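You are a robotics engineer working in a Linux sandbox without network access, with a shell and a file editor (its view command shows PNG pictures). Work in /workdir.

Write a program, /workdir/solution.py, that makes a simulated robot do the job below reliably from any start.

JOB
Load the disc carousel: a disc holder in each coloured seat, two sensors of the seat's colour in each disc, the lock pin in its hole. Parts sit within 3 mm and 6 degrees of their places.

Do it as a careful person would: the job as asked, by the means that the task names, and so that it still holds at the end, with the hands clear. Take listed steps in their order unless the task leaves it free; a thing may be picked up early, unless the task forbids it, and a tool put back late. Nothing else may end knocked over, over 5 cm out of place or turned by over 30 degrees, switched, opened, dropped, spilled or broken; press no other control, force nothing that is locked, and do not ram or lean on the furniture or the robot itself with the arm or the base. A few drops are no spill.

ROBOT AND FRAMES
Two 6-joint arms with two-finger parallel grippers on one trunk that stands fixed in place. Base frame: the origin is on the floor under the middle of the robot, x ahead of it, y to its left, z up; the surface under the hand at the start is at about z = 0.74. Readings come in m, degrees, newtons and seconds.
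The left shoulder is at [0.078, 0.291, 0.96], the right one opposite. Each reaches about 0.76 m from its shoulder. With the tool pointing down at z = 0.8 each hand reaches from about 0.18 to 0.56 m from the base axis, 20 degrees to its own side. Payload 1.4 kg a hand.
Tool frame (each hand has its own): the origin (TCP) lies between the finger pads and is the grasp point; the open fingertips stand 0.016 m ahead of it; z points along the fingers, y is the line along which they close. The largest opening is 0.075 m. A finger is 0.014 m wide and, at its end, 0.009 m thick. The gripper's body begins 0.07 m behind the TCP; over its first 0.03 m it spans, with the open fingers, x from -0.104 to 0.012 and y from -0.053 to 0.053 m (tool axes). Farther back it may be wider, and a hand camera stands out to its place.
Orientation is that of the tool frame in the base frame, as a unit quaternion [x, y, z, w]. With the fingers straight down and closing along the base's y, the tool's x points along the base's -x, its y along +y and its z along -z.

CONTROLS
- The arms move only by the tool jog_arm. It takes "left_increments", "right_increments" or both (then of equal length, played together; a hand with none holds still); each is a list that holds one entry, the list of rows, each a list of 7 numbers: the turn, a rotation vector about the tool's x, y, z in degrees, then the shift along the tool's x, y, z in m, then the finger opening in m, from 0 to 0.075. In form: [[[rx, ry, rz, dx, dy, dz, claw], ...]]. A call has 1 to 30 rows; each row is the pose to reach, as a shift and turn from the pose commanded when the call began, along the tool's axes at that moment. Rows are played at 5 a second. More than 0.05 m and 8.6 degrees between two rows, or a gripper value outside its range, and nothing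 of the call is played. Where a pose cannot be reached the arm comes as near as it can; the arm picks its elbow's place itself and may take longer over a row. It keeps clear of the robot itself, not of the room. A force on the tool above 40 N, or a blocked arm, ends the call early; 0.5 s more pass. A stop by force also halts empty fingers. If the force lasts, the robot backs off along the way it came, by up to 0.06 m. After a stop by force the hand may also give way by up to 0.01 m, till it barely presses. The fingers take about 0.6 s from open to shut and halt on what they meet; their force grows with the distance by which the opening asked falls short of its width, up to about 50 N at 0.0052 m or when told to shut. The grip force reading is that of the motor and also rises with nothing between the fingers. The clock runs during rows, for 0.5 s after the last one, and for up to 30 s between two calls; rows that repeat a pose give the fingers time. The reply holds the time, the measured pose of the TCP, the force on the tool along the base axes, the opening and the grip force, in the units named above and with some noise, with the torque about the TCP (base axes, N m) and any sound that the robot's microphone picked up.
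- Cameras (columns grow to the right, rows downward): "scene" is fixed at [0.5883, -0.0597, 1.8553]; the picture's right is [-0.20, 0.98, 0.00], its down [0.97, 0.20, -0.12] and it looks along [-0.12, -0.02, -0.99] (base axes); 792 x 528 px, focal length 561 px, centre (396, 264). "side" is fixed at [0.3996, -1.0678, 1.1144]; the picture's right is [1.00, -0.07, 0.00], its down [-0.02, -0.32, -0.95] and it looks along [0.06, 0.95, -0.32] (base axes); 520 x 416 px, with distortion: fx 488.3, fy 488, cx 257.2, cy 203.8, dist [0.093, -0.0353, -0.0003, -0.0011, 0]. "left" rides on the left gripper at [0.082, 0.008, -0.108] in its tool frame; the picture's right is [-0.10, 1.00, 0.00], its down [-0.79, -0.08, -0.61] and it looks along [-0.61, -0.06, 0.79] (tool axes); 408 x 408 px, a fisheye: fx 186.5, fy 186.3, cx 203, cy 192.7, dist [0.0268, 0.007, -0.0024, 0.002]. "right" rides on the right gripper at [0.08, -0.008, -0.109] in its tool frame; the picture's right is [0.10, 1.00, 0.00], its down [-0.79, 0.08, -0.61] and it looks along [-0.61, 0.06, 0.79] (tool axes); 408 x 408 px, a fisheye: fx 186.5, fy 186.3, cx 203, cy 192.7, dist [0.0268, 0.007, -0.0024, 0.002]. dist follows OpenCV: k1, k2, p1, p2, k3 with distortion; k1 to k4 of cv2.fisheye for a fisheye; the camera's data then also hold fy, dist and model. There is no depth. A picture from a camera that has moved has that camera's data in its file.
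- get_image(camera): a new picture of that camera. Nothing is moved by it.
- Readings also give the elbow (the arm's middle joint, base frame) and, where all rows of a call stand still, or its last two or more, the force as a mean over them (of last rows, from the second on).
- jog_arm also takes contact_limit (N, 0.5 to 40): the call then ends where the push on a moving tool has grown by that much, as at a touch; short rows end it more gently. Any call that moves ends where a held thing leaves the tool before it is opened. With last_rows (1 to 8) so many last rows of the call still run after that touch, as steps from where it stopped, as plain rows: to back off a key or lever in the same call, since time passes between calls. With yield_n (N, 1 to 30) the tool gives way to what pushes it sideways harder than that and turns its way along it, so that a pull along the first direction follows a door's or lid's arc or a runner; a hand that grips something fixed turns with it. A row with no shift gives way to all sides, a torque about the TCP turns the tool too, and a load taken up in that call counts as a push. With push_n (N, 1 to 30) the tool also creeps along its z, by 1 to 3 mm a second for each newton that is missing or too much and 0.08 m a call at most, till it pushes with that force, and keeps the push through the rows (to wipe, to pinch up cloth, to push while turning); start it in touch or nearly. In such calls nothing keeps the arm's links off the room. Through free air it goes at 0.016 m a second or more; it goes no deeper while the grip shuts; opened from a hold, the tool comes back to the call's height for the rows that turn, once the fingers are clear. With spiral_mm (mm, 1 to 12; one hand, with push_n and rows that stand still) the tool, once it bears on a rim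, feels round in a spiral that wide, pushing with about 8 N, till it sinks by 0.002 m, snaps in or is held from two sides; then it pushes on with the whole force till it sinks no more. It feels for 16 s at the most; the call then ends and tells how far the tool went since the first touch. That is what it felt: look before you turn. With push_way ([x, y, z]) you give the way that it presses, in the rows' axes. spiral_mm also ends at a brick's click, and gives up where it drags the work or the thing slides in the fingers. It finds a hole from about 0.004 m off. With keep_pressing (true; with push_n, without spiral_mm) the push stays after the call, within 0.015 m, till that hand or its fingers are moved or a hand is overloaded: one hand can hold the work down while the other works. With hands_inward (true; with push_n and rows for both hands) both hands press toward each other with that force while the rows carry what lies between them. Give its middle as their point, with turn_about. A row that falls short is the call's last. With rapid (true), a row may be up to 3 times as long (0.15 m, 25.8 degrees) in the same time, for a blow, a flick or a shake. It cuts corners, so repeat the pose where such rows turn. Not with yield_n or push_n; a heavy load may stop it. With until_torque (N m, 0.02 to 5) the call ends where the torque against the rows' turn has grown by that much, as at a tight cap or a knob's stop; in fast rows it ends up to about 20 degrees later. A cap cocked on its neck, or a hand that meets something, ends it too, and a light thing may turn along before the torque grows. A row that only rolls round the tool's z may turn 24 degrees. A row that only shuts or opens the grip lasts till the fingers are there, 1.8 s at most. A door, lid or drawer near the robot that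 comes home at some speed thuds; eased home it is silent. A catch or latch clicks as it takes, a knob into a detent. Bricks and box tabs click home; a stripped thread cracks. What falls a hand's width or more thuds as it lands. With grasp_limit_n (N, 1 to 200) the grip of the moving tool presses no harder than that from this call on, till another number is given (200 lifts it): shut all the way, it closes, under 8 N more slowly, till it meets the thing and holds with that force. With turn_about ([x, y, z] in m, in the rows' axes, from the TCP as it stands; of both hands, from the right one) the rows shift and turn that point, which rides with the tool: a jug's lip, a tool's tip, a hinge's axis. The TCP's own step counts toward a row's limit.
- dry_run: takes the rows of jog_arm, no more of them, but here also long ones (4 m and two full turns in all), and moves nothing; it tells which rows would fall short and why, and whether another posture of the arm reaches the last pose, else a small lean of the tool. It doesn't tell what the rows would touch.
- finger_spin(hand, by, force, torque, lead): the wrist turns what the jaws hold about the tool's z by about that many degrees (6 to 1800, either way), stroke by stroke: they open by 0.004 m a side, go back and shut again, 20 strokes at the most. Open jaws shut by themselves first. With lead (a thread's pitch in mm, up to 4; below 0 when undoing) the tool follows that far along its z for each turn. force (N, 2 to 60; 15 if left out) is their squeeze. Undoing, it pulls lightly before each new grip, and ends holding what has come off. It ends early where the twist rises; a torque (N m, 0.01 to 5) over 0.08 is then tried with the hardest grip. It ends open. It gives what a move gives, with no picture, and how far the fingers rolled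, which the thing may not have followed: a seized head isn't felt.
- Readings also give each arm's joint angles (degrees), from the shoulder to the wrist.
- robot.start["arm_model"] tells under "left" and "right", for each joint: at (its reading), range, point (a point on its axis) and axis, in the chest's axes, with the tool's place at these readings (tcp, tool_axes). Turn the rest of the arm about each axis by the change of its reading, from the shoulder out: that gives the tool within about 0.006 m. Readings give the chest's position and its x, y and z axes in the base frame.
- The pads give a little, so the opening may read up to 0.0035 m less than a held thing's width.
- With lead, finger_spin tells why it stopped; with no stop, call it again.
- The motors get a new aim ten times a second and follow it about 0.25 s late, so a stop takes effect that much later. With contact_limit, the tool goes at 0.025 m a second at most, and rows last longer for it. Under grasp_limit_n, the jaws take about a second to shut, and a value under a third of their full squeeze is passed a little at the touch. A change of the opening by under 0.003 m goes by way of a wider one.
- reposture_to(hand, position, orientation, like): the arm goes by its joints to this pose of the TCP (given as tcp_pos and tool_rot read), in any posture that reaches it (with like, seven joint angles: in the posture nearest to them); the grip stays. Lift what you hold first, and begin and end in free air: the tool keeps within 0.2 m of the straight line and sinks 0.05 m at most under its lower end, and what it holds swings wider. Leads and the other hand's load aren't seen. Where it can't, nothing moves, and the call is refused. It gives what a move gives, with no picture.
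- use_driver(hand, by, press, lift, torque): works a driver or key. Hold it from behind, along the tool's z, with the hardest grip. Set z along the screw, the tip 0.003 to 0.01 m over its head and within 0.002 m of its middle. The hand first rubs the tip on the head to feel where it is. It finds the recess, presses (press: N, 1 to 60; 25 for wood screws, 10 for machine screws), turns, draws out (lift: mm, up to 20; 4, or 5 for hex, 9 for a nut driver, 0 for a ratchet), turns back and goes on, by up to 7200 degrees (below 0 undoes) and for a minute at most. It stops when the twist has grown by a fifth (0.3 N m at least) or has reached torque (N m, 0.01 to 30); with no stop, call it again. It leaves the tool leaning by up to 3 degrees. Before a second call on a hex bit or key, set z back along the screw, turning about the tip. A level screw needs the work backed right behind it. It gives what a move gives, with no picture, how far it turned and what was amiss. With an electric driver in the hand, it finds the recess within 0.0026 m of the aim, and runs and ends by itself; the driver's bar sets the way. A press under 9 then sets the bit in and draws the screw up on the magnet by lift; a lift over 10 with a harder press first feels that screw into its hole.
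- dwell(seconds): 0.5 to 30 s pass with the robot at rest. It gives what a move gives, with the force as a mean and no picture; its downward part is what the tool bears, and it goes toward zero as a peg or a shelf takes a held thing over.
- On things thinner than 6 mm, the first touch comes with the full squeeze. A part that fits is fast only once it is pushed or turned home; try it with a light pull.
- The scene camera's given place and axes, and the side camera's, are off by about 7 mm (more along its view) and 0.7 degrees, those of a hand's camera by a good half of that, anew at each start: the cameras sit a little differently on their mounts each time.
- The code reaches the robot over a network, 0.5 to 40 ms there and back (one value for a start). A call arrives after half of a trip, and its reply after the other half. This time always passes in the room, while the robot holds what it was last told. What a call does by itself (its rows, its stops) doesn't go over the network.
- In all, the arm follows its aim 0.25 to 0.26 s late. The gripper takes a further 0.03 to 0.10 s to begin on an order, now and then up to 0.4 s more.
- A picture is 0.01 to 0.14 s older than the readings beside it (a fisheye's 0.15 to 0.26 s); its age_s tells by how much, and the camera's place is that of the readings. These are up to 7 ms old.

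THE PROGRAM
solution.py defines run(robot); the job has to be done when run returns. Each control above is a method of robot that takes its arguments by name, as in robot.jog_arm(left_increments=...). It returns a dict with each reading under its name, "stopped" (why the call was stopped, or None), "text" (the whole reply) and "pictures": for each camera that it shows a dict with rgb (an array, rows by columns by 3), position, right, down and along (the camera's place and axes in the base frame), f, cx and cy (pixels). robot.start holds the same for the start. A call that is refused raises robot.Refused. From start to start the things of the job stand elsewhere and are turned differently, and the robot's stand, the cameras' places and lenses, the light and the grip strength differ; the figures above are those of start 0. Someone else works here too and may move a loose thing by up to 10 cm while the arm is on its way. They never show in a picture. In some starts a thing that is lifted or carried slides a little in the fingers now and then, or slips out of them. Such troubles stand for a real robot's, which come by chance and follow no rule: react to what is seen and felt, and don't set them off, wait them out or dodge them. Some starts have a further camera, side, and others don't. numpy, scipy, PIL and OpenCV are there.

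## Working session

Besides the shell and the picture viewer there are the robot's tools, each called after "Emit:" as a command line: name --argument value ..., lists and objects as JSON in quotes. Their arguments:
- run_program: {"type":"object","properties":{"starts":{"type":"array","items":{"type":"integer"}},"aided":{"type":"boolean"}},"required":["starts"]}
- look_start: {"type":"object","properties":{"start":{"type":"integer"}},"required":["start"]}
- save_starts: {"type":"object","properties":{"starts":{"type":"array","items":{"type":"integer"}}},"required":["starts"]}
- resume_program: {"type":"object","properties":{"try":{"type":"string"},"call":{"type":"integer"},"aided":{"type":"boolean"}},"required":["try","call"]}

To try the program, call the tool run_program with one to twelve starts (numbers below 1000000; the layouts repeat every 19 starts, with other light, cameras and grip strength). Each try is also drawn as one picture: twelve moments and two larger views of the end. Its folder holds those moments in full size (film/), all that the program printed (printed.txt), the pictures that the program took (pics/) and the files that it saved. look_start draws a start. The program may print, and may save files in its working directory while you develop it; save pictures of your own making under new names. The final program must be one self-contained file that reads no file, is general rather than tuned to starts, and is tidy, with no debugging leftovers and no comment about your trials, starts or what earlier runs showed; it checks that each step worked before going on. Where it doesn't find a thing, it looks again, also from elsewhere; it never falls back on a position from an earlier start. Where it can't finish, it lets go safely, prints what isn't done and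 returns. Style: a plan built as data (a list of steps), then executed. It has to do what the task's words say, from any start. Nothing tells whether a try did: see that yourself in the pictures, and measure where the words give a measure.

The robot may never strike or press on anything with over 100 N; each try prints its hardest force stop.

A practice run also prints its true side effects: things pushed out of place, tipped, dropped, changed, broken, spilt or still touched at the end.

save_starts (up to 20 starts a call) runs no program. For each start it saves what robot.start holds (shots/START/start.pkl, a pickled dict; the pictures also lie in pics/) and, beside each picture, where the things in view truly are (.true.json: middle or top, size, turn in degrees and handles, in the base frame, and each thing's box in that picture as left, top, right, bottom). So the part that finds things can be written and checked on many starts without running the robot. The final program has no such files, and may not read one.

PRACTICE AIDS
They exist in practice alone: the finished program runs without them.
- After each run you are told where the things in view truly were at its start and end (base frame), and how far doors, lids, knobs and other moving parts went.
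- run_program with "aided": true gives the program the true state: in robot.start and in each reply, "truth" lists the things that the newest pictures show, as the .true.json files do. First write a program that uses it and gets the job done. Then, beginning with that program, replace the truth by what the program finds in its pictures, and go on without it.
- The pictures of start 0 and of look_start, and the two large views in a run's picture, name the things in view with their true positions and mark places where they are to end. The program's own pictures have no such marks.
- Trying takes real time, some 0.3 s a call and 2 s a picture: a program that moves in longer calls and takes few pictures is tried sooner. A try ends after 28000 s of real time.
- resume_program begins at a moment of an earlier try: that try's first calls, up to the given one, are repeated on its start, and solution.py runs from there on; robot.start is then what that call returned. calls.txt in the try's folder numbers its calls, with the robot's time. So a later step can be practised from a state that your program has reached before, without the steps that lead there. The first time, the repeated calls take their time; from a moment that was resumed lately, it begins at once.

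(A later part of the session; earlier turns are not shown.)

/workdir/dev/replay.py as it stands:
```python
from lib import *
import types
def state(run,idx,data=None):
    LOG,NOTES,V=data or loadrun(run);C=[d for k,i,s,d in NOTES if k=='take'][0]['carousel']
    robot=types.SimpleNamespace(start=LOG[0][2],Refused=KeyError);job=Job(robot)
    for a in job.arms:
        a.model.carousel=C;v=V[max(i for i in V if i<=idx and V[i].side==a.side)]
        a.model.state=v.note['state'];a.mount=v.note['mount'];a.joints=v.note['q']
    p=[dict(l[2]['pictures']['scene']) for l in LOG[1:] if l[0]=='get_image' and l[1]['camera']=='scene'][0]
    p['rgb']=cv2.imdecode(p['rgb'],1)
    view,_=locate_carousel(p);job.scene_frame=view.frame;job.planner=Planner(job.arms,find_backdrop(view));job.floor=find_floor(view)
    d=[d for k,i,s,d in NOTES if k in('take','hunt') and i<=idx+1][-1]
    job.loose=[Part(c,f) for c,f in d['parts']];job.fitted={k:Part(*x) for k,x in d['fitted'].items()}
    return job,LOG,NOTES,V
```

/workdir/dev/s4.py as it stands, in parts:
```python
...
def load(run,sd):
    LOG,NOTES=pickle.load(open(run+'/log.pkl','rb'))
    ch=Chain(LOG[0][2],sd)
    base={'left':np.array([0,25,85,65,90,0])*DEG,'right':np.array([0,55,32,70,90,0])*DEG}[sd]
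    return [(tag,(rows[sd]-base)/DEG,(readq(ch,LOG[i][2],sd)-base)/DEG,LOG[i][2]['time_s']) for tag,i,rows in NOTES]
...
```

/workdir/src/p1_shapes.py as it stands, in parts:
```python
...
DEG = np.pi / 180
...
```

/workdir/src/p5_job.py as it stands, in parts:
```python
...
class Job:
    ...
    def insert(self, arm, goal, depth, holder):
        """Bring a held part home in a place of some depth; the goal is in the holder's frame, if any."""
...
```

Emit:
run_program --starts '[0,2,5,9,11,13]' --aided true

```text
start 0: the program ran to its end; ended at 707 s after 476 calls; force stops 0; side effects: none; picture: runs/030_start0/film.png
truly, at the start (base frame, m): disc holder middle [0.4, 0.18, 0.75], turned 104.0 degrees; green-top sensor middle [0.673, -0.194, 0.758], turned -121.0 degrees; green-top sensor middle [0.59, -0.457, 0.758], turned 131.0 degrees; disc holder middle [0.365, 0.068, 0.75], turned -58.0 degrees; blue-top sensor middle [0.652, -0.051, 0.758], turned 102.0 degrees; blue-top sensor middle [0.325, -0.481, 0.758], turned 67.0 degrees; disc holder middle [0.447, 0.285, 0.75], turned -76.0 degrees; purple-top sensor middle [0.431, -0.261, 0.758], turned -131.0 degrees; purple-top sensor middle [0.437, -0.589, 0.758], turned -29.0 degrees; disc holder middle [0.635, 0.056, 0.75], turned 93.0 degrees; red-top sensor middle [0.354, -0.26, 0.758], turned -22.0 degrees; red-top sensor middle [0.335, -0.546, 0.758], turned 58.0 degrees; disc holder middle [0.482, 0.073, 0.75], turned 17.0 degrees; yellow-top sensor middle [0.486, -0.598, 0.758], turned -72.0 degrees; yellow-top sensor middle [0.324, -0.363, 0.758], turned 8.0 degrees; lock pin middle [0.672, -0.33, 0.763], turned -100.0 degrees
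truly, at the end (base frame, m): disc holder middle [0.424, 0.047, 0.75], turned 104.0 degrees; green-top sensor middle [0.673, -0.194, 0.758], turned -121.0 degrees; green-top sensor middle [0.425, -0.294, 0.745], turned -174.0 degrees; disc holder middle [0.434, -0.092, 0.802], turned -128.0 degrees; blue-top sensor middle [0.506, -0.36, 0.751], turned 4.0 degrees; blue-top sensor middle [0.3, -0.471, 0.745], turned 67.0 degrees; disc holder middle [0.532, -0.073, 0.802], turned 168.0 degrees; purple-top sensor middle [0.43, -0.26, 0.758], turned -131.0 degrees; purple-top sensor middle [0.446, -0.565, 0.745], turned -34.0 degrees; disc holder middle [0.429, 0.051, 0.77], turned 91.0 degrees; red-top sensor middle [0.461, -0.162, 0.793], turned -136.0 degrees; red-top sensor middle [0.456, 0.103, 0.753], turned -58.0 degrees; disc holder middle [0.483, 0.072, 0.75], turned 18.0 degrees; yellow-top sensor middle [0.31, -0.304, 0.745], turned 158.0 degrees; yellow-top sensor middle [0.32, -0.365, 0.758], turned 7.0 degrees; lock pin middle [0.558, -0.126, 0.797], turned -145.0 degrees
DRAG 0 8 tool moved [-43.1 10.0 -6.6] F [4.7, -1.5, -2.2] [('[-17.0 -4.0 0.0]', 16.0)]
DRAG the left arm can't reach
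DRAG 20 14 tool moved [-22.6 -24.8 -1.3] F [3.6, 0.1, 3.8] [('[-10.0 -13.0 0.0]', -6.0)]
bla from [-0.9 89.8 178.7] [('[-60.4 179.7 10.0]', 0)]
bla from [23.5 83.4 140.0] [('[45.6 58.7 62.0]', 0)]
gre from [-64.2 -42.7 143.2] [('[-60.4 -161.3 5.0]', 91)]
blu from [-113.5 -338.8 184.7] [('[-185.4 -338.3 5.0]', 91)]
blu from [73.7 -111.8 185.1] [('[20.6 -227.3 11.0]', 88)]
pur from [22.7 -351.4 178.0] [('[-39.4 -432.3 5.0]', 91)]
red from [23.8 75.2 158.5] [('[-29.4 235.7 13.0]', 90)]
red from [28.5 75.6 183.2] [('[-63.4 27.7 64.0]', 108)]
yel from [-153.3 -243.4 180.2] [('[-165.4 -232.3 18.0]', 0)]
yel from [44.6 -146.9 186.3] [('[-175.4 -171.3 5.0]', 91)]
ora from [23.9 -28.2 201.7] [('[72.6 6.7 57.0]', 90)]
bla from [-76.2 55.4 100.4] [('[-51.4 40.7 62.0]', 4)]
bla from [-90.9 212.8 195.8] [('[-61.4 179.7 10.0]', 0), ('[-56.4 183.7 30.0]', 0), ('[-2.4 204.7 10.0]', 0)]
real 663 in calls 633 calls 477

start 2: the program ran to its end; ended at 808 s after 546 calls; force stops 0; side effects: none; picture: runs/030_start2/film.png
truly, at the start (base frame, m): disc holder middle [0.608, 0.067, 0.75], turned -32.0 degrees; green-top sensor middle [0.302, -0.5, 0.758], turned -155.0 degrees; green-top sensor middle [0.278, -0.297, 0.758], turned 38.0 degrees; disc holder middle [0.435, 0.401, 0.75], turned -157.0 degrees; blue-top sensor middle [0.594, -0.292, 0.758], turned -134.0 degrees; blue-top sensor middle [0.468, -0.499, 0.758], turned -170.0 degrees; disc holder middle [0.354, 0.228, 0.75], turned 6.0 degrees; purple-top sensor middle [0.484, -0.313, 0.758], turned 120.0 degrees; purple-top sensor middle [0.503, -0.379, 0.758], turned -176.0 degrees; disc holder middle [0.605, 0.205, 0.75], turned 164.0 degrees; red-top sensor middle [0.522, -0.177,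 0.758], turned 143.0 degrees; red-top sensor middle [0.289, -0.444, 0.758], turned 108.0 degrees; disc holder middle [0.473, 0.179, 0.75], turned 102.0 degrees; yellow-top sensor middle [0.619, -0.084, 0.758], turned 163.0 degrees; yellow-top sensor middle [0.273, -0.18, 0.758], turned -57.0 degrees; lock pin middle [0.297, -0.133, 0.763], turned 135.0 degrees
truly, at the end (base frame, m): disc holder middle [0.609, 0.066, 0.75], turned -32.0 degrees; green-top sensor middle [0.36, -0.062, 0.804], turned -54.0 degrees; green-top sensor middle [0.3, 0.111, 0.745], turned 151.0 degrees; disc holder middle [0.47, 0.178, 0.75], turned 155.0 degrees; blue-top sensor middle [0.583, -0.291, 0.758], turned -134.0 degrees; blue-top sensor middle [0.489, -0.181, 0.745], turned -128.0 degrees; disc holder middle [0.379, 0.153, 0.75], turned 26.0 degrees; purple-top sensor middle [0.518, -0.231, 0.786], turned 110.0 degrees; purple-top sensor middle [0.578, -0.078, 0.754], turned 42.0 degrees; disc holder middle [0.642, 0.122, 0.75], turned -21.0 degrees; red-top sensor middle [0.52, -0.177, 0.758], turned 141.0 degrees; red-top sensor middle [0.534, 0.047, 0.791], turned 52.0 degrees; disc holder middle [0.466, 0.098, 0.802], turned 146.0 degrees; yellow-top sensor middle [0.521, -0.053, 0.81], turned -179.0 degrees; yellow-top sensor middle [0.368, -0.24, 0.752], turned -66.0 degrees; lock pin middle [0.306, -0.017, 0.801], turned 115.0 degrees
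DRAG 0 8 tool moved [-16.8 48.1 -9.5] F [-4.1, -2.2, -0.4] []
DRAG -24 10 tool moved [-29.5 -0.9 0.3] F [8.0, -0.6, 7.0] [('[-25.0 1.0 0.0]', 0.0)]
DRAG 20 14 tool moved [10.5 29.5 -0.3] F [2.8, -4.7, 3.2] [('[10.0 23.0 0.0]', 0.0)]
bla from [81.6 48.0 187.1] [('[167.9 81.4 10.0]', 0), ('[200.9 137.4 10.0]', 0)]
bla from [29.0 87.2 179.8] [('[24.9 113.4 62.0]', 0)]
gre from [-66.2 -45.7 118.9] [('[-81.1 -46.6 64.0]', 0)]
gre from [-121.4 148.8 87.2] [('[-141.1 126.4 5.0]', 91)]
blu from [21.7 -73.2 159.8] [('[47.9 -164.6 12.0]', 90)]
blu from [151.2 -261.2 181.9] [('[141.9 -275.6 18.0]', 0)]
pur from [78.4 -3.0 180.0] [('[136.9 -62.6 14.0]', 93)]
pur from [107.5 -124.9 178.8] [('[76.9 -215.6 46.0]', 0)]
red from [20.3 70.3 176.7] [('[92.9 62.4 51.0]', 91)]
red from [89.0 -96.9 181.8] [('[78.9 -161.6 18.0]', 0)]
yel from [-59.4 49.6 176.3] [('[-73.1 -224.6 12.0]', 72)]
yel from [29.6 41.8 188.8] [('[79.9 -37.6 70.0]', 0)]
ora from [-115.2 -1.0 121.2] [('[-135.1 -1.6 61.0]', 28)]
bla from [-74.9 53.8 177.3] [('[-62.1 168.4 10.0]', 180)]
bla from [-21.4 173.8 193.4] [('[28.9 193.4 10.0]', 180)]
real 767 in calls 739 calls 547

start 5: the program ran to its end; ended at 771 s after 508 calls; force stops 1, the hardest at 192 N; side effects: none; picture: runs/030_start5/film.png
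truly, at the start (base frame, m): disc holder middle [0.585, 0.099, 0.75], turned -106.0 degrees; green-top sensor middle [0.333, -0.241, 0.758], turned -55.0 degrees; green-top sensor middle [0.497, -0.494, 0.758], turned -42.0 degrees; disc holder middle [0.569, 0.192, 0.75], turned -56.0 degrees; blue-top sensor middle [0.324, -0.592, 0.758], turned 56.0 degrees; blue-top sensor middle [0.269, -0.354, 0.758], turned -83.0 degrees; disc holder middle [0.263, -0.113, 0.75], turned 112.0 degrees; purple-top sensor middle [0.607, -0.456, 0.758], turned -131.0 degrees; purple-top sensor middle [0.438, -0.589, 0.758], turned 95.0 degrees; disc holder middle [0.443, 0.271, 0.75], turned -83.0 degrees; red-top sensor middle [0.309, -0.006, 0.758], turned -147.0 degrees; red-top sensor middle [0.56, -0.531, 0.758], turned -139.0 degrees; disc holder middle [0.394, 0.037, 0.75], turned 86.0 degrees; yellow-top sensor middle [0.617, -0.103, 0.758], turned 9.0 degrees; yellow-top sensor middle [0.586, -0.273, 0.758], turned -71.0 degrees; lock pin middle [0.576, -0.328, 0.763], turned -22.0 degrees
truly, at the end (base frame, m): disc holder middle [0.417, -0.054, 0.822], turned -74.0 degrees; green-top sensor middle [0.351, 0.058, 0.745], turned 1.0 degrees; green-top sensor middle [0.378, -0.378, 0.745], turned -60.0 degrees; disc holder middle [0.42, -0.064, 0.802], turned -124.0 degrees; blue-top sensor middle [0.346, -0.601, 0.745], turned 59.0 degrees; blue-top sensor middle [0.439, -0.222, 0.796], turned 107.0 degrees; disc holder middle [0.246, -0.102, 0.75], turned 112.0 degrees; purple-top sensor middle [0.573, -0.296, 0.758], turned -92.0 degrees; purple-top sensor middle [0.508, -0.115, 0.804], turned 90.0 degrees; disc holder middle [0.495, 0.09, 0.75], turned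 -160.0 degrees; red-top sensor middle [0.295, 0.012, 0.745], turned -144.0 degrees; red-top sensor middle [0.523, -0.255, 0.745], turned 123.0 degrees; disc holder middle [0.597, -0.146, 0.77], turned 82.0 degrees; yellow-top sensor middle [0.617, -0.103, 0.758], turned 9.0 degrees; yellow-top sensor middle [0.584, -0.275, 0.758], turned -73.0 degrees; lock pin middle [0.576, -0.328, 0.763], turned -22.0 degrees
DRAG 0 8 tool moved [-6.9 42.6 0.2] F [4.2, -2.3, 3.0] [('[-6.0 39.0 0.0]', 1.0)]
DRAG the left arm was stopped: stopped in row 23 (left hand): the force on the tool passed its limit at 192 N (the readings are from after the stop); the commanded pose is now the measured one
DRAG the left arm was stopped: out of reach
bla from [89.4 -0.4 130.3] [('[166.5 -10.6 30.0]', 90)]
bla from [45.2 139.5 179.8] [('[64.5 225.4 10.0]', 0)]
gre from [30.8 -184.9 195.6] [('[-52.5 -242.6 5.0]', 91)]
gre from [-95.9 95.5 186.3] [('[-79.5 193.4 5.0]', 91)]
blu from [-63.8 -421.0 180.4] [('[-84.5 -465.6 5.0]', 91)]
blu from [33.5 -99.1 121.0] [('[8.5 -86.6 56.0]', 76)]
pur from [78.8 2.9 123.8] [('[77.5 20.4 64.0]', 0)]
pur from [123.3 -66.1 178.6] [('[143.5 -160.6 18.0]', 0)]
red from [87.7 -7.3 178.1] [('[92.5 -119.6 5.0]', 91)]
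yel from [106.2 -80.7 183.8] [('[153.5 -139.6 18.0]', 0)]
bla from [-76.2 52.9 176.8] [('[-11.5 72.4 62.0]', 0)]
bla from [-58.9 2.4 189.6] [('[-13.5 81.4 82.0]', 0), ('[-10.5 71.4 62.0]', 0)]
bla from [-136.7 73.6 185.2] [('[-184.5 33.4 10.0]', 0)]
real 729 in calls 694 calls 509

start 9: the program ran to its end; ended at 732 s after 480 calls; force stops 0; side effects: none; picture: runs/030_start9/film.png
truly, at the start (base frame, m): disc holder middle [0.339, 0.335, 0.75], turned 68.0 degrees; green-top sensor middle [0.391, -0.141, 0.758], turned -159.0 degrees; green-top sensor middle [0.594, -0.467, 0.758], turned 99.0 degrees; disc holder middle [0.49, 0.147, 0.75], turned -38.0 degrees; blue-top sensor middle [0.452, -0.522, 0.758], turned -179.0 degrees; blue-top sensor middle [0.648, -0.415, 0.758], turned -110.0 degrees; disc holder middle [0.584, 0.227, 0.75], turned 75.0 degrees; purple-top sensor middle [0.636, -0.28, 0.758], turned -145.0 degrees; purple-top sensor middle [0.323, -0.19, 0.758], turned 170.0 degrees; disc holder middle [0.476, 0.324, 0.75], turned -126.0 degrees; red-top sensor middle [0.695, -0.262, 0.758], turned 72.0 degrees; red-top sensor middle [0.331, -0.077, 0.758], turned -31.0 degrees; disc holder middle [0.609, 0.134, 0.75], turned 178.0 degrees; yellow-top sensor middle [0.59, -0.14, 0.758], turned -91.0 degrees; yellow-top sensor middle [0.32, -0.337, 0.758], turned 39.0 degrees; lock pin middle [0.328, -0.452, 0.763], turned -70.0 degrees
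truly, at the end (base frame, m): disc holder middle [0.382, 0.268, 0.75], turned 69.0 degrees; green-top sensor middle [0.391, -0.141, 0.758], turned -159.0 degrees; green-top sensor middle [0.57, -0.469, 0.745], turned 93.0 degrees; disc holder middle [0.508, -0.105, 0.796], turned 13.0 degrees; blue-top sensor middle [0.446, -0.246, 0.752], turned 1.0 degrees; blue-top sensor middle [0.543, -0.371, 0.758], turned -128.0 degrees; disc holder middle [0.569, 0.212, 0.75], turned 77.0 degrees; purple-top sensor middle [0.713, -0.227, 0.754], turned 34.0 degrees; purple-top sensor middle [0.675, 0.072, 0.745], turned -14.0 degrees; disc holder middle [0.554, 0.205, 0.77], turned -169.0 degrees; red-top sensor middle [0.695, -0.262, 0.758], turned 72.0 degrees; red-top sensor middle [0.33, -0.079, 0.758], turned -31.0 degrees; disc holder middle [0.609, 0.134, 0.75], turned 178.0 degrees; yellow-top sensor middle [0.612, -0.164, 0.754], turned 141.0 degrees; yellow-top sensor middle [0.418, 0.026, 0.804], turned 54.0 degrees; lock pin middle [0.375, -0.007, 0.809], turned -21.0 degrees
DRAG 0 8 tool moved [14.6 31.9 1.1] F [-7.3, -5.0, 4.0] [('[13.0 28.0 0.0]', 1.0)]
DRAG -24 10 tool moved [-47.3 -13.3 -9.9] F [2.9, 0.9, -1.5] []
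DRAG 20 14 tool moved [10.8 29.3 -0.7] F [3.1, -4.2, 3.2] [('[6.0 16.0 0.0]', 1.0)]
bla from [54.3 151.6 179.8] [('[94.6 245.3 10.0]', 0)]
bla from [38.9 154.3 178.9] [('[79.6 238.3 30.0]', 0)]
blu from [21.0 -74.8 169.7] [('[-28.4 -212.7 12.0]', 90)]
blu from [60.8 -327.2 176.9] [('[68.6 -337.7 18.0]', 0)]
pur from [71.4 -1.5 177.2] [('[200.6 105.3 5.0]', 91)]
pur from [134.0 -239.6 178.7] [('[238.6 -193.7 14.0]', 93)]
red from [-160.2 -54.9 180.5] [('[-144.4 -45.7 18.0]', 0)]
yel from [-64.7 44.9 123.3] [('[-56.4 59.3 64.0]', 0)]
yel from [111.1 -121.3 184.5] [('[137.6 -130.7 14.0]', 93)]
ora from [-110.3 13.6 112.1] [('[-99.4 26.3 69.0]', 180)]
bla from [-96.2 287.9 180.2] [('[-92.4 301.3 10.0]', 0)]
bla from [23.5 -83.0 107.1] [('[33.6 -71.7 56.0]', 0)]
real 694 in calls 662 calls 481

start 11: the program ran to its end; ended at 848 s after 576 calls; force stops 0; side effects: rt blue on the floor; picture: runs/030_start11/film.png
truly, at the start (base frame, m): disc holder middle [0.372, 0.187, 0.75], turned 11.0 degrees; green-top sensor middle [0.595, -0.021, 0.758], turned 53.0 degrees; green-top sensor middle [0.585, -0.34, 0.758], turned 119.0 degrees; disc holder middle [0.308, 0.35, 0.75], turned 2.0 degrees; blue-top sensor middle [0.276, 0.014, 0.758], turned -27.0 degrees; blue-top sensor middle [0.294, -0.088, 0.758], turned 144.0 degrees; disc holder middle [0.528, 0.384, 0.75], turned 111.0 degrees; purple-top sensor middle [0.522, -0.094, 0.758], turned 175.0 degrees; purple-top sensor middle [0.582, -0.165, 0.758], turned 169.0 degrees; disc holder middle [0.54, 0.179, 0.75], turned 81.0 degrees; red-top sensor middle [0.282, -0.211, 0.758], turned 89.0 degrees; red-top sensor middle [0.481, -0.15, 0.758], turned 6.0 degrees; disc holder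 middle [0.414, 0.301, 0.75], turned -108.0 degrees; yellow-top sensor middle [0.527, -0.143, 0.758], turned 1.0 degrees; yellow-top sensor middle [0.377, -0.44, 0.758], turned -60.0 degrees; lock pin middle [0.513, -0.261, 0.763], turned -113.0 degrees
truly, at the end (base frame, m): disc holder middle [0.467, 0.225, 0.75], turned -20.0 degrees; green-top sensor middle [0.346, -0.032, 0.804], turned 125.0 degrees; green-top sensor middle [0.385, -0.103, 0.754], turned -25.0 degrees; disc holder middle [0.419, 0.327, 0.77], turned -137.0 degrees; blue-top sensor middle [-0.122, 0.239, 0.005], turned 125.0 degrees; blue-top sensor middle [0.345, -0.08, 0.759], turned 139.0 degrees; disc holder middle [0.466, 0.128, 0.802], turned 158.0 degrees; purple-top sensor middle [0.465, 0.025, 0.794], turned -79.0 degrees; purple-top sensor middle [0.595, 0.222, 0.745], turned -31.0 degrees; disc holder middle [0.425, 0.133, 0.811], turned 68.0 degrees; red-top sensor middle [0.302, -0.268, 0.752], turned -96.0 degrees; red-top sensor middle [0.444, 0.05, 0.795], turned -71.0 degrees; disc holder middle [0.419, 0.334, 0.75], turned -107.0 degrees; yellow-top sensor middle [0.525, -0.144, 0.758], turned 1.0 degrees; yellow-top sensor middle [0.364, -0.358, 0.761], turned 166.0 degrees; lock pin middle [0.314, 0.03, 0.785], turned -23.0 degrees
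DRAG 0 8 tool moved [4.4 36.3 0.9] F [-4.4, -3.2, 5.2] [('[5.0 33.0 0.0]', 1.0)]
DRAG -24 10 tool moved [17.0 48.4 -0.2] F [-1.1, -0.1, 2.9] []
DRAG 20 14 tool moved [24.1 29.9 0.1] F [-8.5, -4.5, 6.5] [('[24.0 27.0 0.0]', 0.0)]
bla from [2.9 232.9 205.3] [('[-1.8 290.0 30.0]', 0)]
bla from [27.5 83.2 160.4] [('[43.2 98.0 62.0]', 0)]
gre from [58.5 -199.2 184.5] [('[-35.8 -140.0 14.0]', 93)]
gre from [-82.6 -64.3 140.3] [('[-74.8 -69.0 64.0]', 0)]
blu from [-71.2 -108.7 194.4] [('[-75.8 -117.0 19.0]', 8)]
blu from [-65.3 122.7 185.4] [('[-542.8 202.0 -735.0]', 91)]
pur from [79.3 -2.9 162.4] [('[174.2 185.0 5.0]', 91)]
pur from [-50.1 -134.2 191.1] [('[39.2 -2.0 55.0]', 80)]
red from [-108.3 -187.0 185.8] [('[-118.8 -305.0 12.0]', 114)]
red from [31.7 94.6 161.1] [('[23.2 13.0 55.0]', 91)]
yel from [36.5 -285.2 189.3] [('[-56.8 -395.0 21.0]', 123)]
yel from [93.6 -175.6 180.0] [('[104.2 -181.0 18.0]', 0)]
ora from [-117.5 3.2 99.5] [('[-106.8 -7.0 45.0]', 0)]
bla from [-47.0 82.5 189.0] [('[45.2 91.0 62.0]', 14), ('[4.2 96.0 71.0]', 145)]
bla from [54.8 207.9 181.5] [('[46.2 188.0 10.0]', 0)]
real 808 in calls 773 calls 577

start 13: the program ran to its end; ended at 786 s after 560 calls; force stops 0; side effects: rt disc on the floor; rt blue on the floor; rt red is still touched; rt disc was dropped, not set down; rt disc was dropped, not set down; rt disc was dropped, not set down; picture: runs/030_start13/film.png
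truly, at the start (base frame, m): disc holder middle [0.299, 0.044, 0.75], turned -119.0 degrees; green-top sensor middle [0.537, -0.246, 0.758], turned 109.0 degrees; green-top sensor middle [0.495, -0.489, 0.758], turned 93.0 degrees; disc holder middle [0.315, 0.291, 0.75], turned -87.0 degrees; blue-top sensor middle [0.4, -0.497, 0.758], turned 147.0 degrees; blue-top sensor middle [0.278, -0.271, 0.758], turned 163.0 degrees; disc holder middle [0.631, 0.036, 0.75], turned -116.0 degrees; purple-top sensor middle [0.505, -0.418, 0.758], turned 84.0 degrees; purple-top sensor middle [0.374, -0.212, 0.758], turned -136.0 degrees; disc holder middle [0.401, 0.188, 0.75], turned 168.0 degrees; red-top sensor middle [0.276, -0.351, 0.758], turned -78.0 degrees; red-top sensor middle [0.293, -0.215, 0.758], turned 100.0 degrees; disc holder middle [0.566, 0.251, 0.75], turned -80.0 degrees; yellow-top sensor middle [0.658, -0.31, 0.758], turned 43.0 degrees; yellow-top sensor middle [0.28, -0.469, 0.758], turned -169.0 degrees; lock pin middle [0.62, -0.255, 0.763], turned -32.0 degrees
truly, at the end (base frame, m): disc holder middle [0.383, -0.138, 0.01], turned -36.0 degrees; green-top sensor middle [0.537, -0.246, 0.758], turned 109.0 degrees; green-top sensor middle [0.543, -0.336, 0.759], turned -56.0 degrees; disc holder middle [0.41, 0.14, 0.75], turned -144.0 degrees; blue-top sensor middle [0.46, -0.386, 0.745], turned -180.0 degrees; blue-top sensor middle [-0.126, -0.238, 0.005], turned -158.0 degrees; disc holder middle [0.621, 0.042, 0.75], turned -116.0 degrees; purple-top sensor middle [0.51, -0.072, 0.804], turned 89.0 degrees; purple-top sensor middle [0.491, -0.371, 0.758], turned -120.0 degrees; disc holder middle [0.344, 0.118, 0.75], turned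 110.0 degrees; red-top sensor middle [0.272, -0.352, 0.758], turned -78.0 degrees; red-top sensor middle [0.082, -0.087, 0.154], turned 42.0 degrees; disc holder middle [0.382, 0.09, 0.77], turned -142.0 degrees; yellow-top sensor middle [0.687, -0.203, 0.754], turned 3.0 degrees; yellow-top sensor middle [0.277, -0.466, 0.758], turned -168.0 degrees; lock pin middle [0.379, -0.132, 0.798], turned 37.0 degrees
DRAG 0 8 tool moved [21.3 25.7 -0.2] F [-6.2, -1.1, 4.3] [('[15.0 20.0 0.0]', 1.0)]
DRAG -24 10 tool moved [0.4 7.4 12.9] F [0.1, -10.0, 13.0] []
DRAG 20 14 tool moved [-12.9 47.2 -12.5] F [1.9, -1.2, -2.5] []
bla from [-75.6 194.6 56.9] [('[-68.9 209.3 10.0]', 0)]
bla from [1.3 173.5 189.0] [('[-11.9 226.3 10.0]', 0), ('[-77.9 204.3 10.0]', 0)]
gre from [28.0 -213.8 188.7] [('[121.1 -249.7 19.0]', 153)]
blu from [-80.9 -171.5 196.5] [('[-547.9 -151.7 -735.0]', 91)]
blu from [41.5 -213.5 180.4] [('[38.1 -299.7 5.0]', 91)]
pur from [79.8 -2.2 122.9] [('[88.1 14.3 64.0]', 0)]
pur from [59.0 -302.3 72.4] [('[69.1 -284.7 18.0]', 0)]
red from [12.6 51.5 187.9] [('[-339.9 -0.7 -586.0]', 93)]
red from [-95.9 -241.6 199.7] [('[-149.9 -265.7 18.0]', 0)]
yel from [-86.2 -339.6 185.9] [('[-144.9 -379.7 18.0]', 0)]
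yel from [175.2 -197.0 190.6] [('[265.1 -116.7 14.0]', 90)]
ora from [-116.4 -1.6 179.8] [('[-42.9 -45.7 58.0]', 90)]
bla from [-76.5 52.3 141.3] [('[-39.9 176.3 30.0]', 90)]
bla from [-100.2 20.6 187.0] [('[-38.9 -51.7 -730.0]', 0)]
bla from [162.0 132.6 184.4] [('[199.1 128.3 10.0]', 0)]
real 784 in calls 754 calls 561
```

```bash
cd /workdir; export OMP_NUM_THREADS=1 OPENBLAS_NUM_THREADS=1; awk '$1>=66 && $1<=80' runs/030_start5/log.txt | cut -c1-200; python3 - <<'E'
import sys; sys.path.insert(0,'dev')
from replay import *
LOG,NOTES=pickle.load(open('runs/030_start5/log.pkl','rb'))
i=[k for k,l in enumerate(LOG) if l[2].get('stopped') and '192' in l[2]['stopped']][0]
print(i,{k:v for k,v in LOG[i][2].items() if k.startswith('left')})
rows=np.array(LOG[i][1]['left_increments'][0]);print(len(rows));print(np.linalg.norm(np.diff(rows[:,3:6],axis=0),axis=1).round(3))
for k,j,s,d in NOTES:
    if k=='send' and i<=j<=i+3: 
        T=d['tool'];print(j,T[:3,3],T[:3,2],T[:3,0],(d['cmds'][-1]/DEG).round(),(d['q']/DEG).round())
E
```

```text
  66   line z [74.7] miss [-1.8 2.3 -2.2] F [-0.8, 1.0, -2.5]
  68   look l True 82 0.73 tip moved [-0.4 0.2 -0.2] q [-2, 37, 95, 44, 89, -5]
  70   look l True 83 0.74 tip moved [-0.4 -0.0 -0.2] q [-2, 37, 95, 44, 89, -5]
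  71 TEXT {'stopped': 'stopped in row 23 (left hand): the force on the tool passed its limit at 192 N (the readings are from after the stop); the commanded pose is now the measured one', 'stops so far
  72 TEXT {'stops so far': '1, the hardest at 192 N'}
  73 TEXT {'stops so far': '1, the hardest at 192 N'}
  74 TEXT {'stops so far': '1, the hardest at 192 N'}
  75 TEXT {'stops so far': '1, the hardest at 192 N'}
  76   look l True 420 0.93 tip moved [0.7 0.1 -1.6] q [66, 39, 90, 26, 90, 2]
  76     refit black 116/123 [-0.4 0.2 -0.0][0.0 0.0 0.1] at [-165.3 7.3 -0.0] 22.6
  77 TEXT {'stops so far': '1, the hardest at 192 N'}
  77   line z [45.7] miss [0.6 0.7 -0.6] F [-0.3, 0.1, 1.0]
  77   settle True 0 [0.7 0.4 -0.4] -> [0.7 0.4 -0.4][0.1 -0.2 -0.1]
  78 TEXT {'stops so far': '1, the hardest at 192 N'}
  78   line z [26.7] miss [0.2 0.0 11.5] F [-0.1, 3.4, 8.5]
  79 TEXT {'left hand out of reach, approached as far as the arm can': "row 6 (row 6: the arm would meet the robot's body; short by 0.005 m and 0.0 degrees)", 'stops so far': '1, the hardest at 192 N'
  80 TEXT {'stops so far': '1, the hardest at 192 N'}
71 {'left_tcp_pos': [0.4252, 0.0132, 0.8051], 'left_tool_rot': [0.42, 0.907, 0.012, -0.029], 'left_contact_force': [6.4, -5.1, -1.6], 'left_torque': [-0.15, -0.1, -0.02], 'left_width': 0.0, 'left_gripper_force': 0.1, 'left_joint angles': [39.3, 71.2, 0.0, 33.3, 79.1, 90.4, -10.4], 'left_elbow': [0.2691, 0.1305, 1.045], "left joints allow a turn about the tool's z of": [110.0, -130.0]}
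24
[0.022 0.022 0.022 0.022 0.    0.037 0.037 0.037 0.038 0.038 0.039 0.039 0.039 0.    0.022 0.023 0.022 0.022 0.018 0.018 0.019 0.019 0.   ]
73 [0.0003 0.145  0.071 ] [-0.0828  0.078  -0.9935] [-0.6269  0.7709  0.1128] [ 40.  85.  14. 103.  90.   2.] [ 39.  71.  34.  79.  90. -10.]
74 [-0.1671  0.0063  0.0716] [ 0.1434 -0.3135 -0.9387] [-0.4011  0.8487 -0.3447] [66. 40. 90. 26. 89.  3.] [66. 39. 90. 26. 90.  2.]
```

```bash
cd /workdir; export OMP_NUM_THREADS=1 OPENBLAS_NUM_THREADS=1; python3 - <<'E'
import sys; sys.path.insert(0,'dev')
from replay import *
for s in (11,2,9,13):
    LOG,NOTES=pickle.load(open(f'runs/030_start{s}/log.pkl','rb'));prev=None
    for i in range(57,100):
        t=LOG[i][2].get('truth')
        if not t: continue
        d=[(x['centre'][:2],x['yaw']) for x in t if 'disc' in x['name']]
        if prev and [x for x in d if x not in prev]: print(s,i,LOG[i][0],[x for x in prev if x not in d],'->',[x for x in d if x not in prev],LOG[i][2].get('left_tcp_pos'))
        prev=d
E
awk '$1>=68 && $1<=82' runs/030_start11/log.txt | cut -c1-200
```

```text
11 65 jog_arm [([0.414, 0.301], -108.0)] -> [([0.419, 0.334], -107.0)] [0.4179, 0.3412, 0.775]
11 97 jog_arm [([0.528, 0.384], 111.0)] -> [([0.552, 0.411], 111.0)] [0.5571, 0.4206, 0.779]
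2 59 jog_arm [([0.435, 0.401], -157.0)] -> [([0.375, 0.389], -155.0)] [0.4368, 0.4064, 0.8035]
2 60 reposture_to [([0.375, 0.389], -155.0)] -> [([0.36, 0.385], -155.0)] [0.4368, 0.406, 0.8038]
2 77 jog_arm [([0.354, 0.228], 6.0)] -> [([0.329, 0.229], 6.0)] [0.3229, 0.2228, 0.7765]
2 90 jog_arm [([0.473, 0.179], 102.0)] -> [([0.483, 0.202], 102.0)] [0.4888, 0.208, 0.7774]
9 65 jog_arm [([0.476, 0.324], -126.0)] -> [([0.489, 0.352], -125.0)] [0.4904, 0.3593, 0.7754]
9 71 jog_arm [([0.339, 0.335], 68.0)] -> [([0.383, 0.272], 69.0)] [0.3382, 0.3346, 0.8041]
9 72 reposture_to [([0.383, 0.272], 69.0)] -> [([0.386, 0.267], 69.0)] [0.3384, 0.3347, 0.8045]
9 89 jog_arm [([0.49, 0.147], -38.0)] -> [([0.495, 0.162], -37.0)] [0.5028, 0.1726, 0.7783]
9 90 jog_arm [([0.495, 0.162], -37.0)] -> [([0.496, 0.163], -37.0)] [0.5017, 0.1751, 0.8115]
13 66 jog_arm [([0.401, 0.188], 168.0)] -> [([0.416, 0.208], 169.0)] [0.4228, 0.2145, 0.7748]
13 92 jog_arm [([0.315, 0.291], -87.0)] -> [([0.316, 0.237], -89.0)] [0.3174, 0.2897, 0.8086]
13 93 reposture_to [([0.316, 0.237], -89.0)] -> [([0.316, 0.224], -89.0)] [0.3174, 0.2894, 0.8088]
  68   look l True 232 0.91 tip moved [0.2 0.9 0.2] q [-7, 38, 93, 50, 88, -4]
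  70   look l True 235 0.93 tip moved [0.0 0.0 -0.0] q [-7, 38, 93, 49, 88, -4]
  74   look l True 273 1.0 tip moved [-0.2 -0.6 0.3] q [20, 55, 74, 75, 89, 2]
  74     refit black 83/84 [0.5 0.3 0.0][0.0 0.0 -0.3] at [-58.1 155.3 0.0] -79.0
  75   line z [45.7] miss [0.7 -0.5 11.4] F [1.1, -0.7, 6.7]
```

```bash
cd /workdir && ls && ls src dev tmp | head -120 && wc -l src/*
```

```text
dev
pics
runs
shots
solution.py
src
start0
tmp
dev:
a1.py
a2.py
a3.py
a4.py
a5.py
a6.py
b1.py
base1.py
build.sh
c1.py
c2.py
cal0.py
cal1.py
cal2.py
cam0.py
col0.py
crop0.py
drops.py
e10.py
e5.py
e6.py
e7.py
e8.py
e9.py
ed.py
exp2.py
exp3.py
fing0.py
fr0.py
g1.py
geo0.py
hist.py
hull.py
inject.py
kin0.py
lay.py
lay0.py
lib.py
m1.py
m2.py
path.py
probe_finger.py
probe_rim.py
probe_trunk.py
replay.py
res.py
rim.py
s1.py
s2.py
s3.py
s4.py
s5.py
s6.py
s7.py
s8.py
short.py
sil.py
stuck.py
t0.py
t1.py
t10.py
t11.py
t12.py
t13.py
t14.py
t15.py
t16.py
t17.py
t18.py
t19.py
t2.py
t3.py
t4.py
t5.py
t6.py
t7.py
t8.py
t9.py
trunk.py
trunk2.py
trunk3.py
trunk4.py
u1.py
u2.py
v.py
v2.py
v3.py
wrap.py
z.py

src:
p1_shapes.py
p2_vision.py
p3_arm.py
p4_plan.py
p5_job.py

tmp:
a.png
b.png
c.png
cal.pkl
car.pkl
car2.pkl
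e.py
e1.py
ed1.py
ed2.py
ed3.py
fing.pkl
g.pkl
hard1.pkl
hard2.pkl
m0.png
m1.png
m2.png
m3.png
m4.png
o1.txt
  301 src/p1_shapes.py
  467 src/p2_vision.py
  413 src/p3_arm.py
  215 src/p4_plan.py
  511 src/p5_job.py
 1907 total
```

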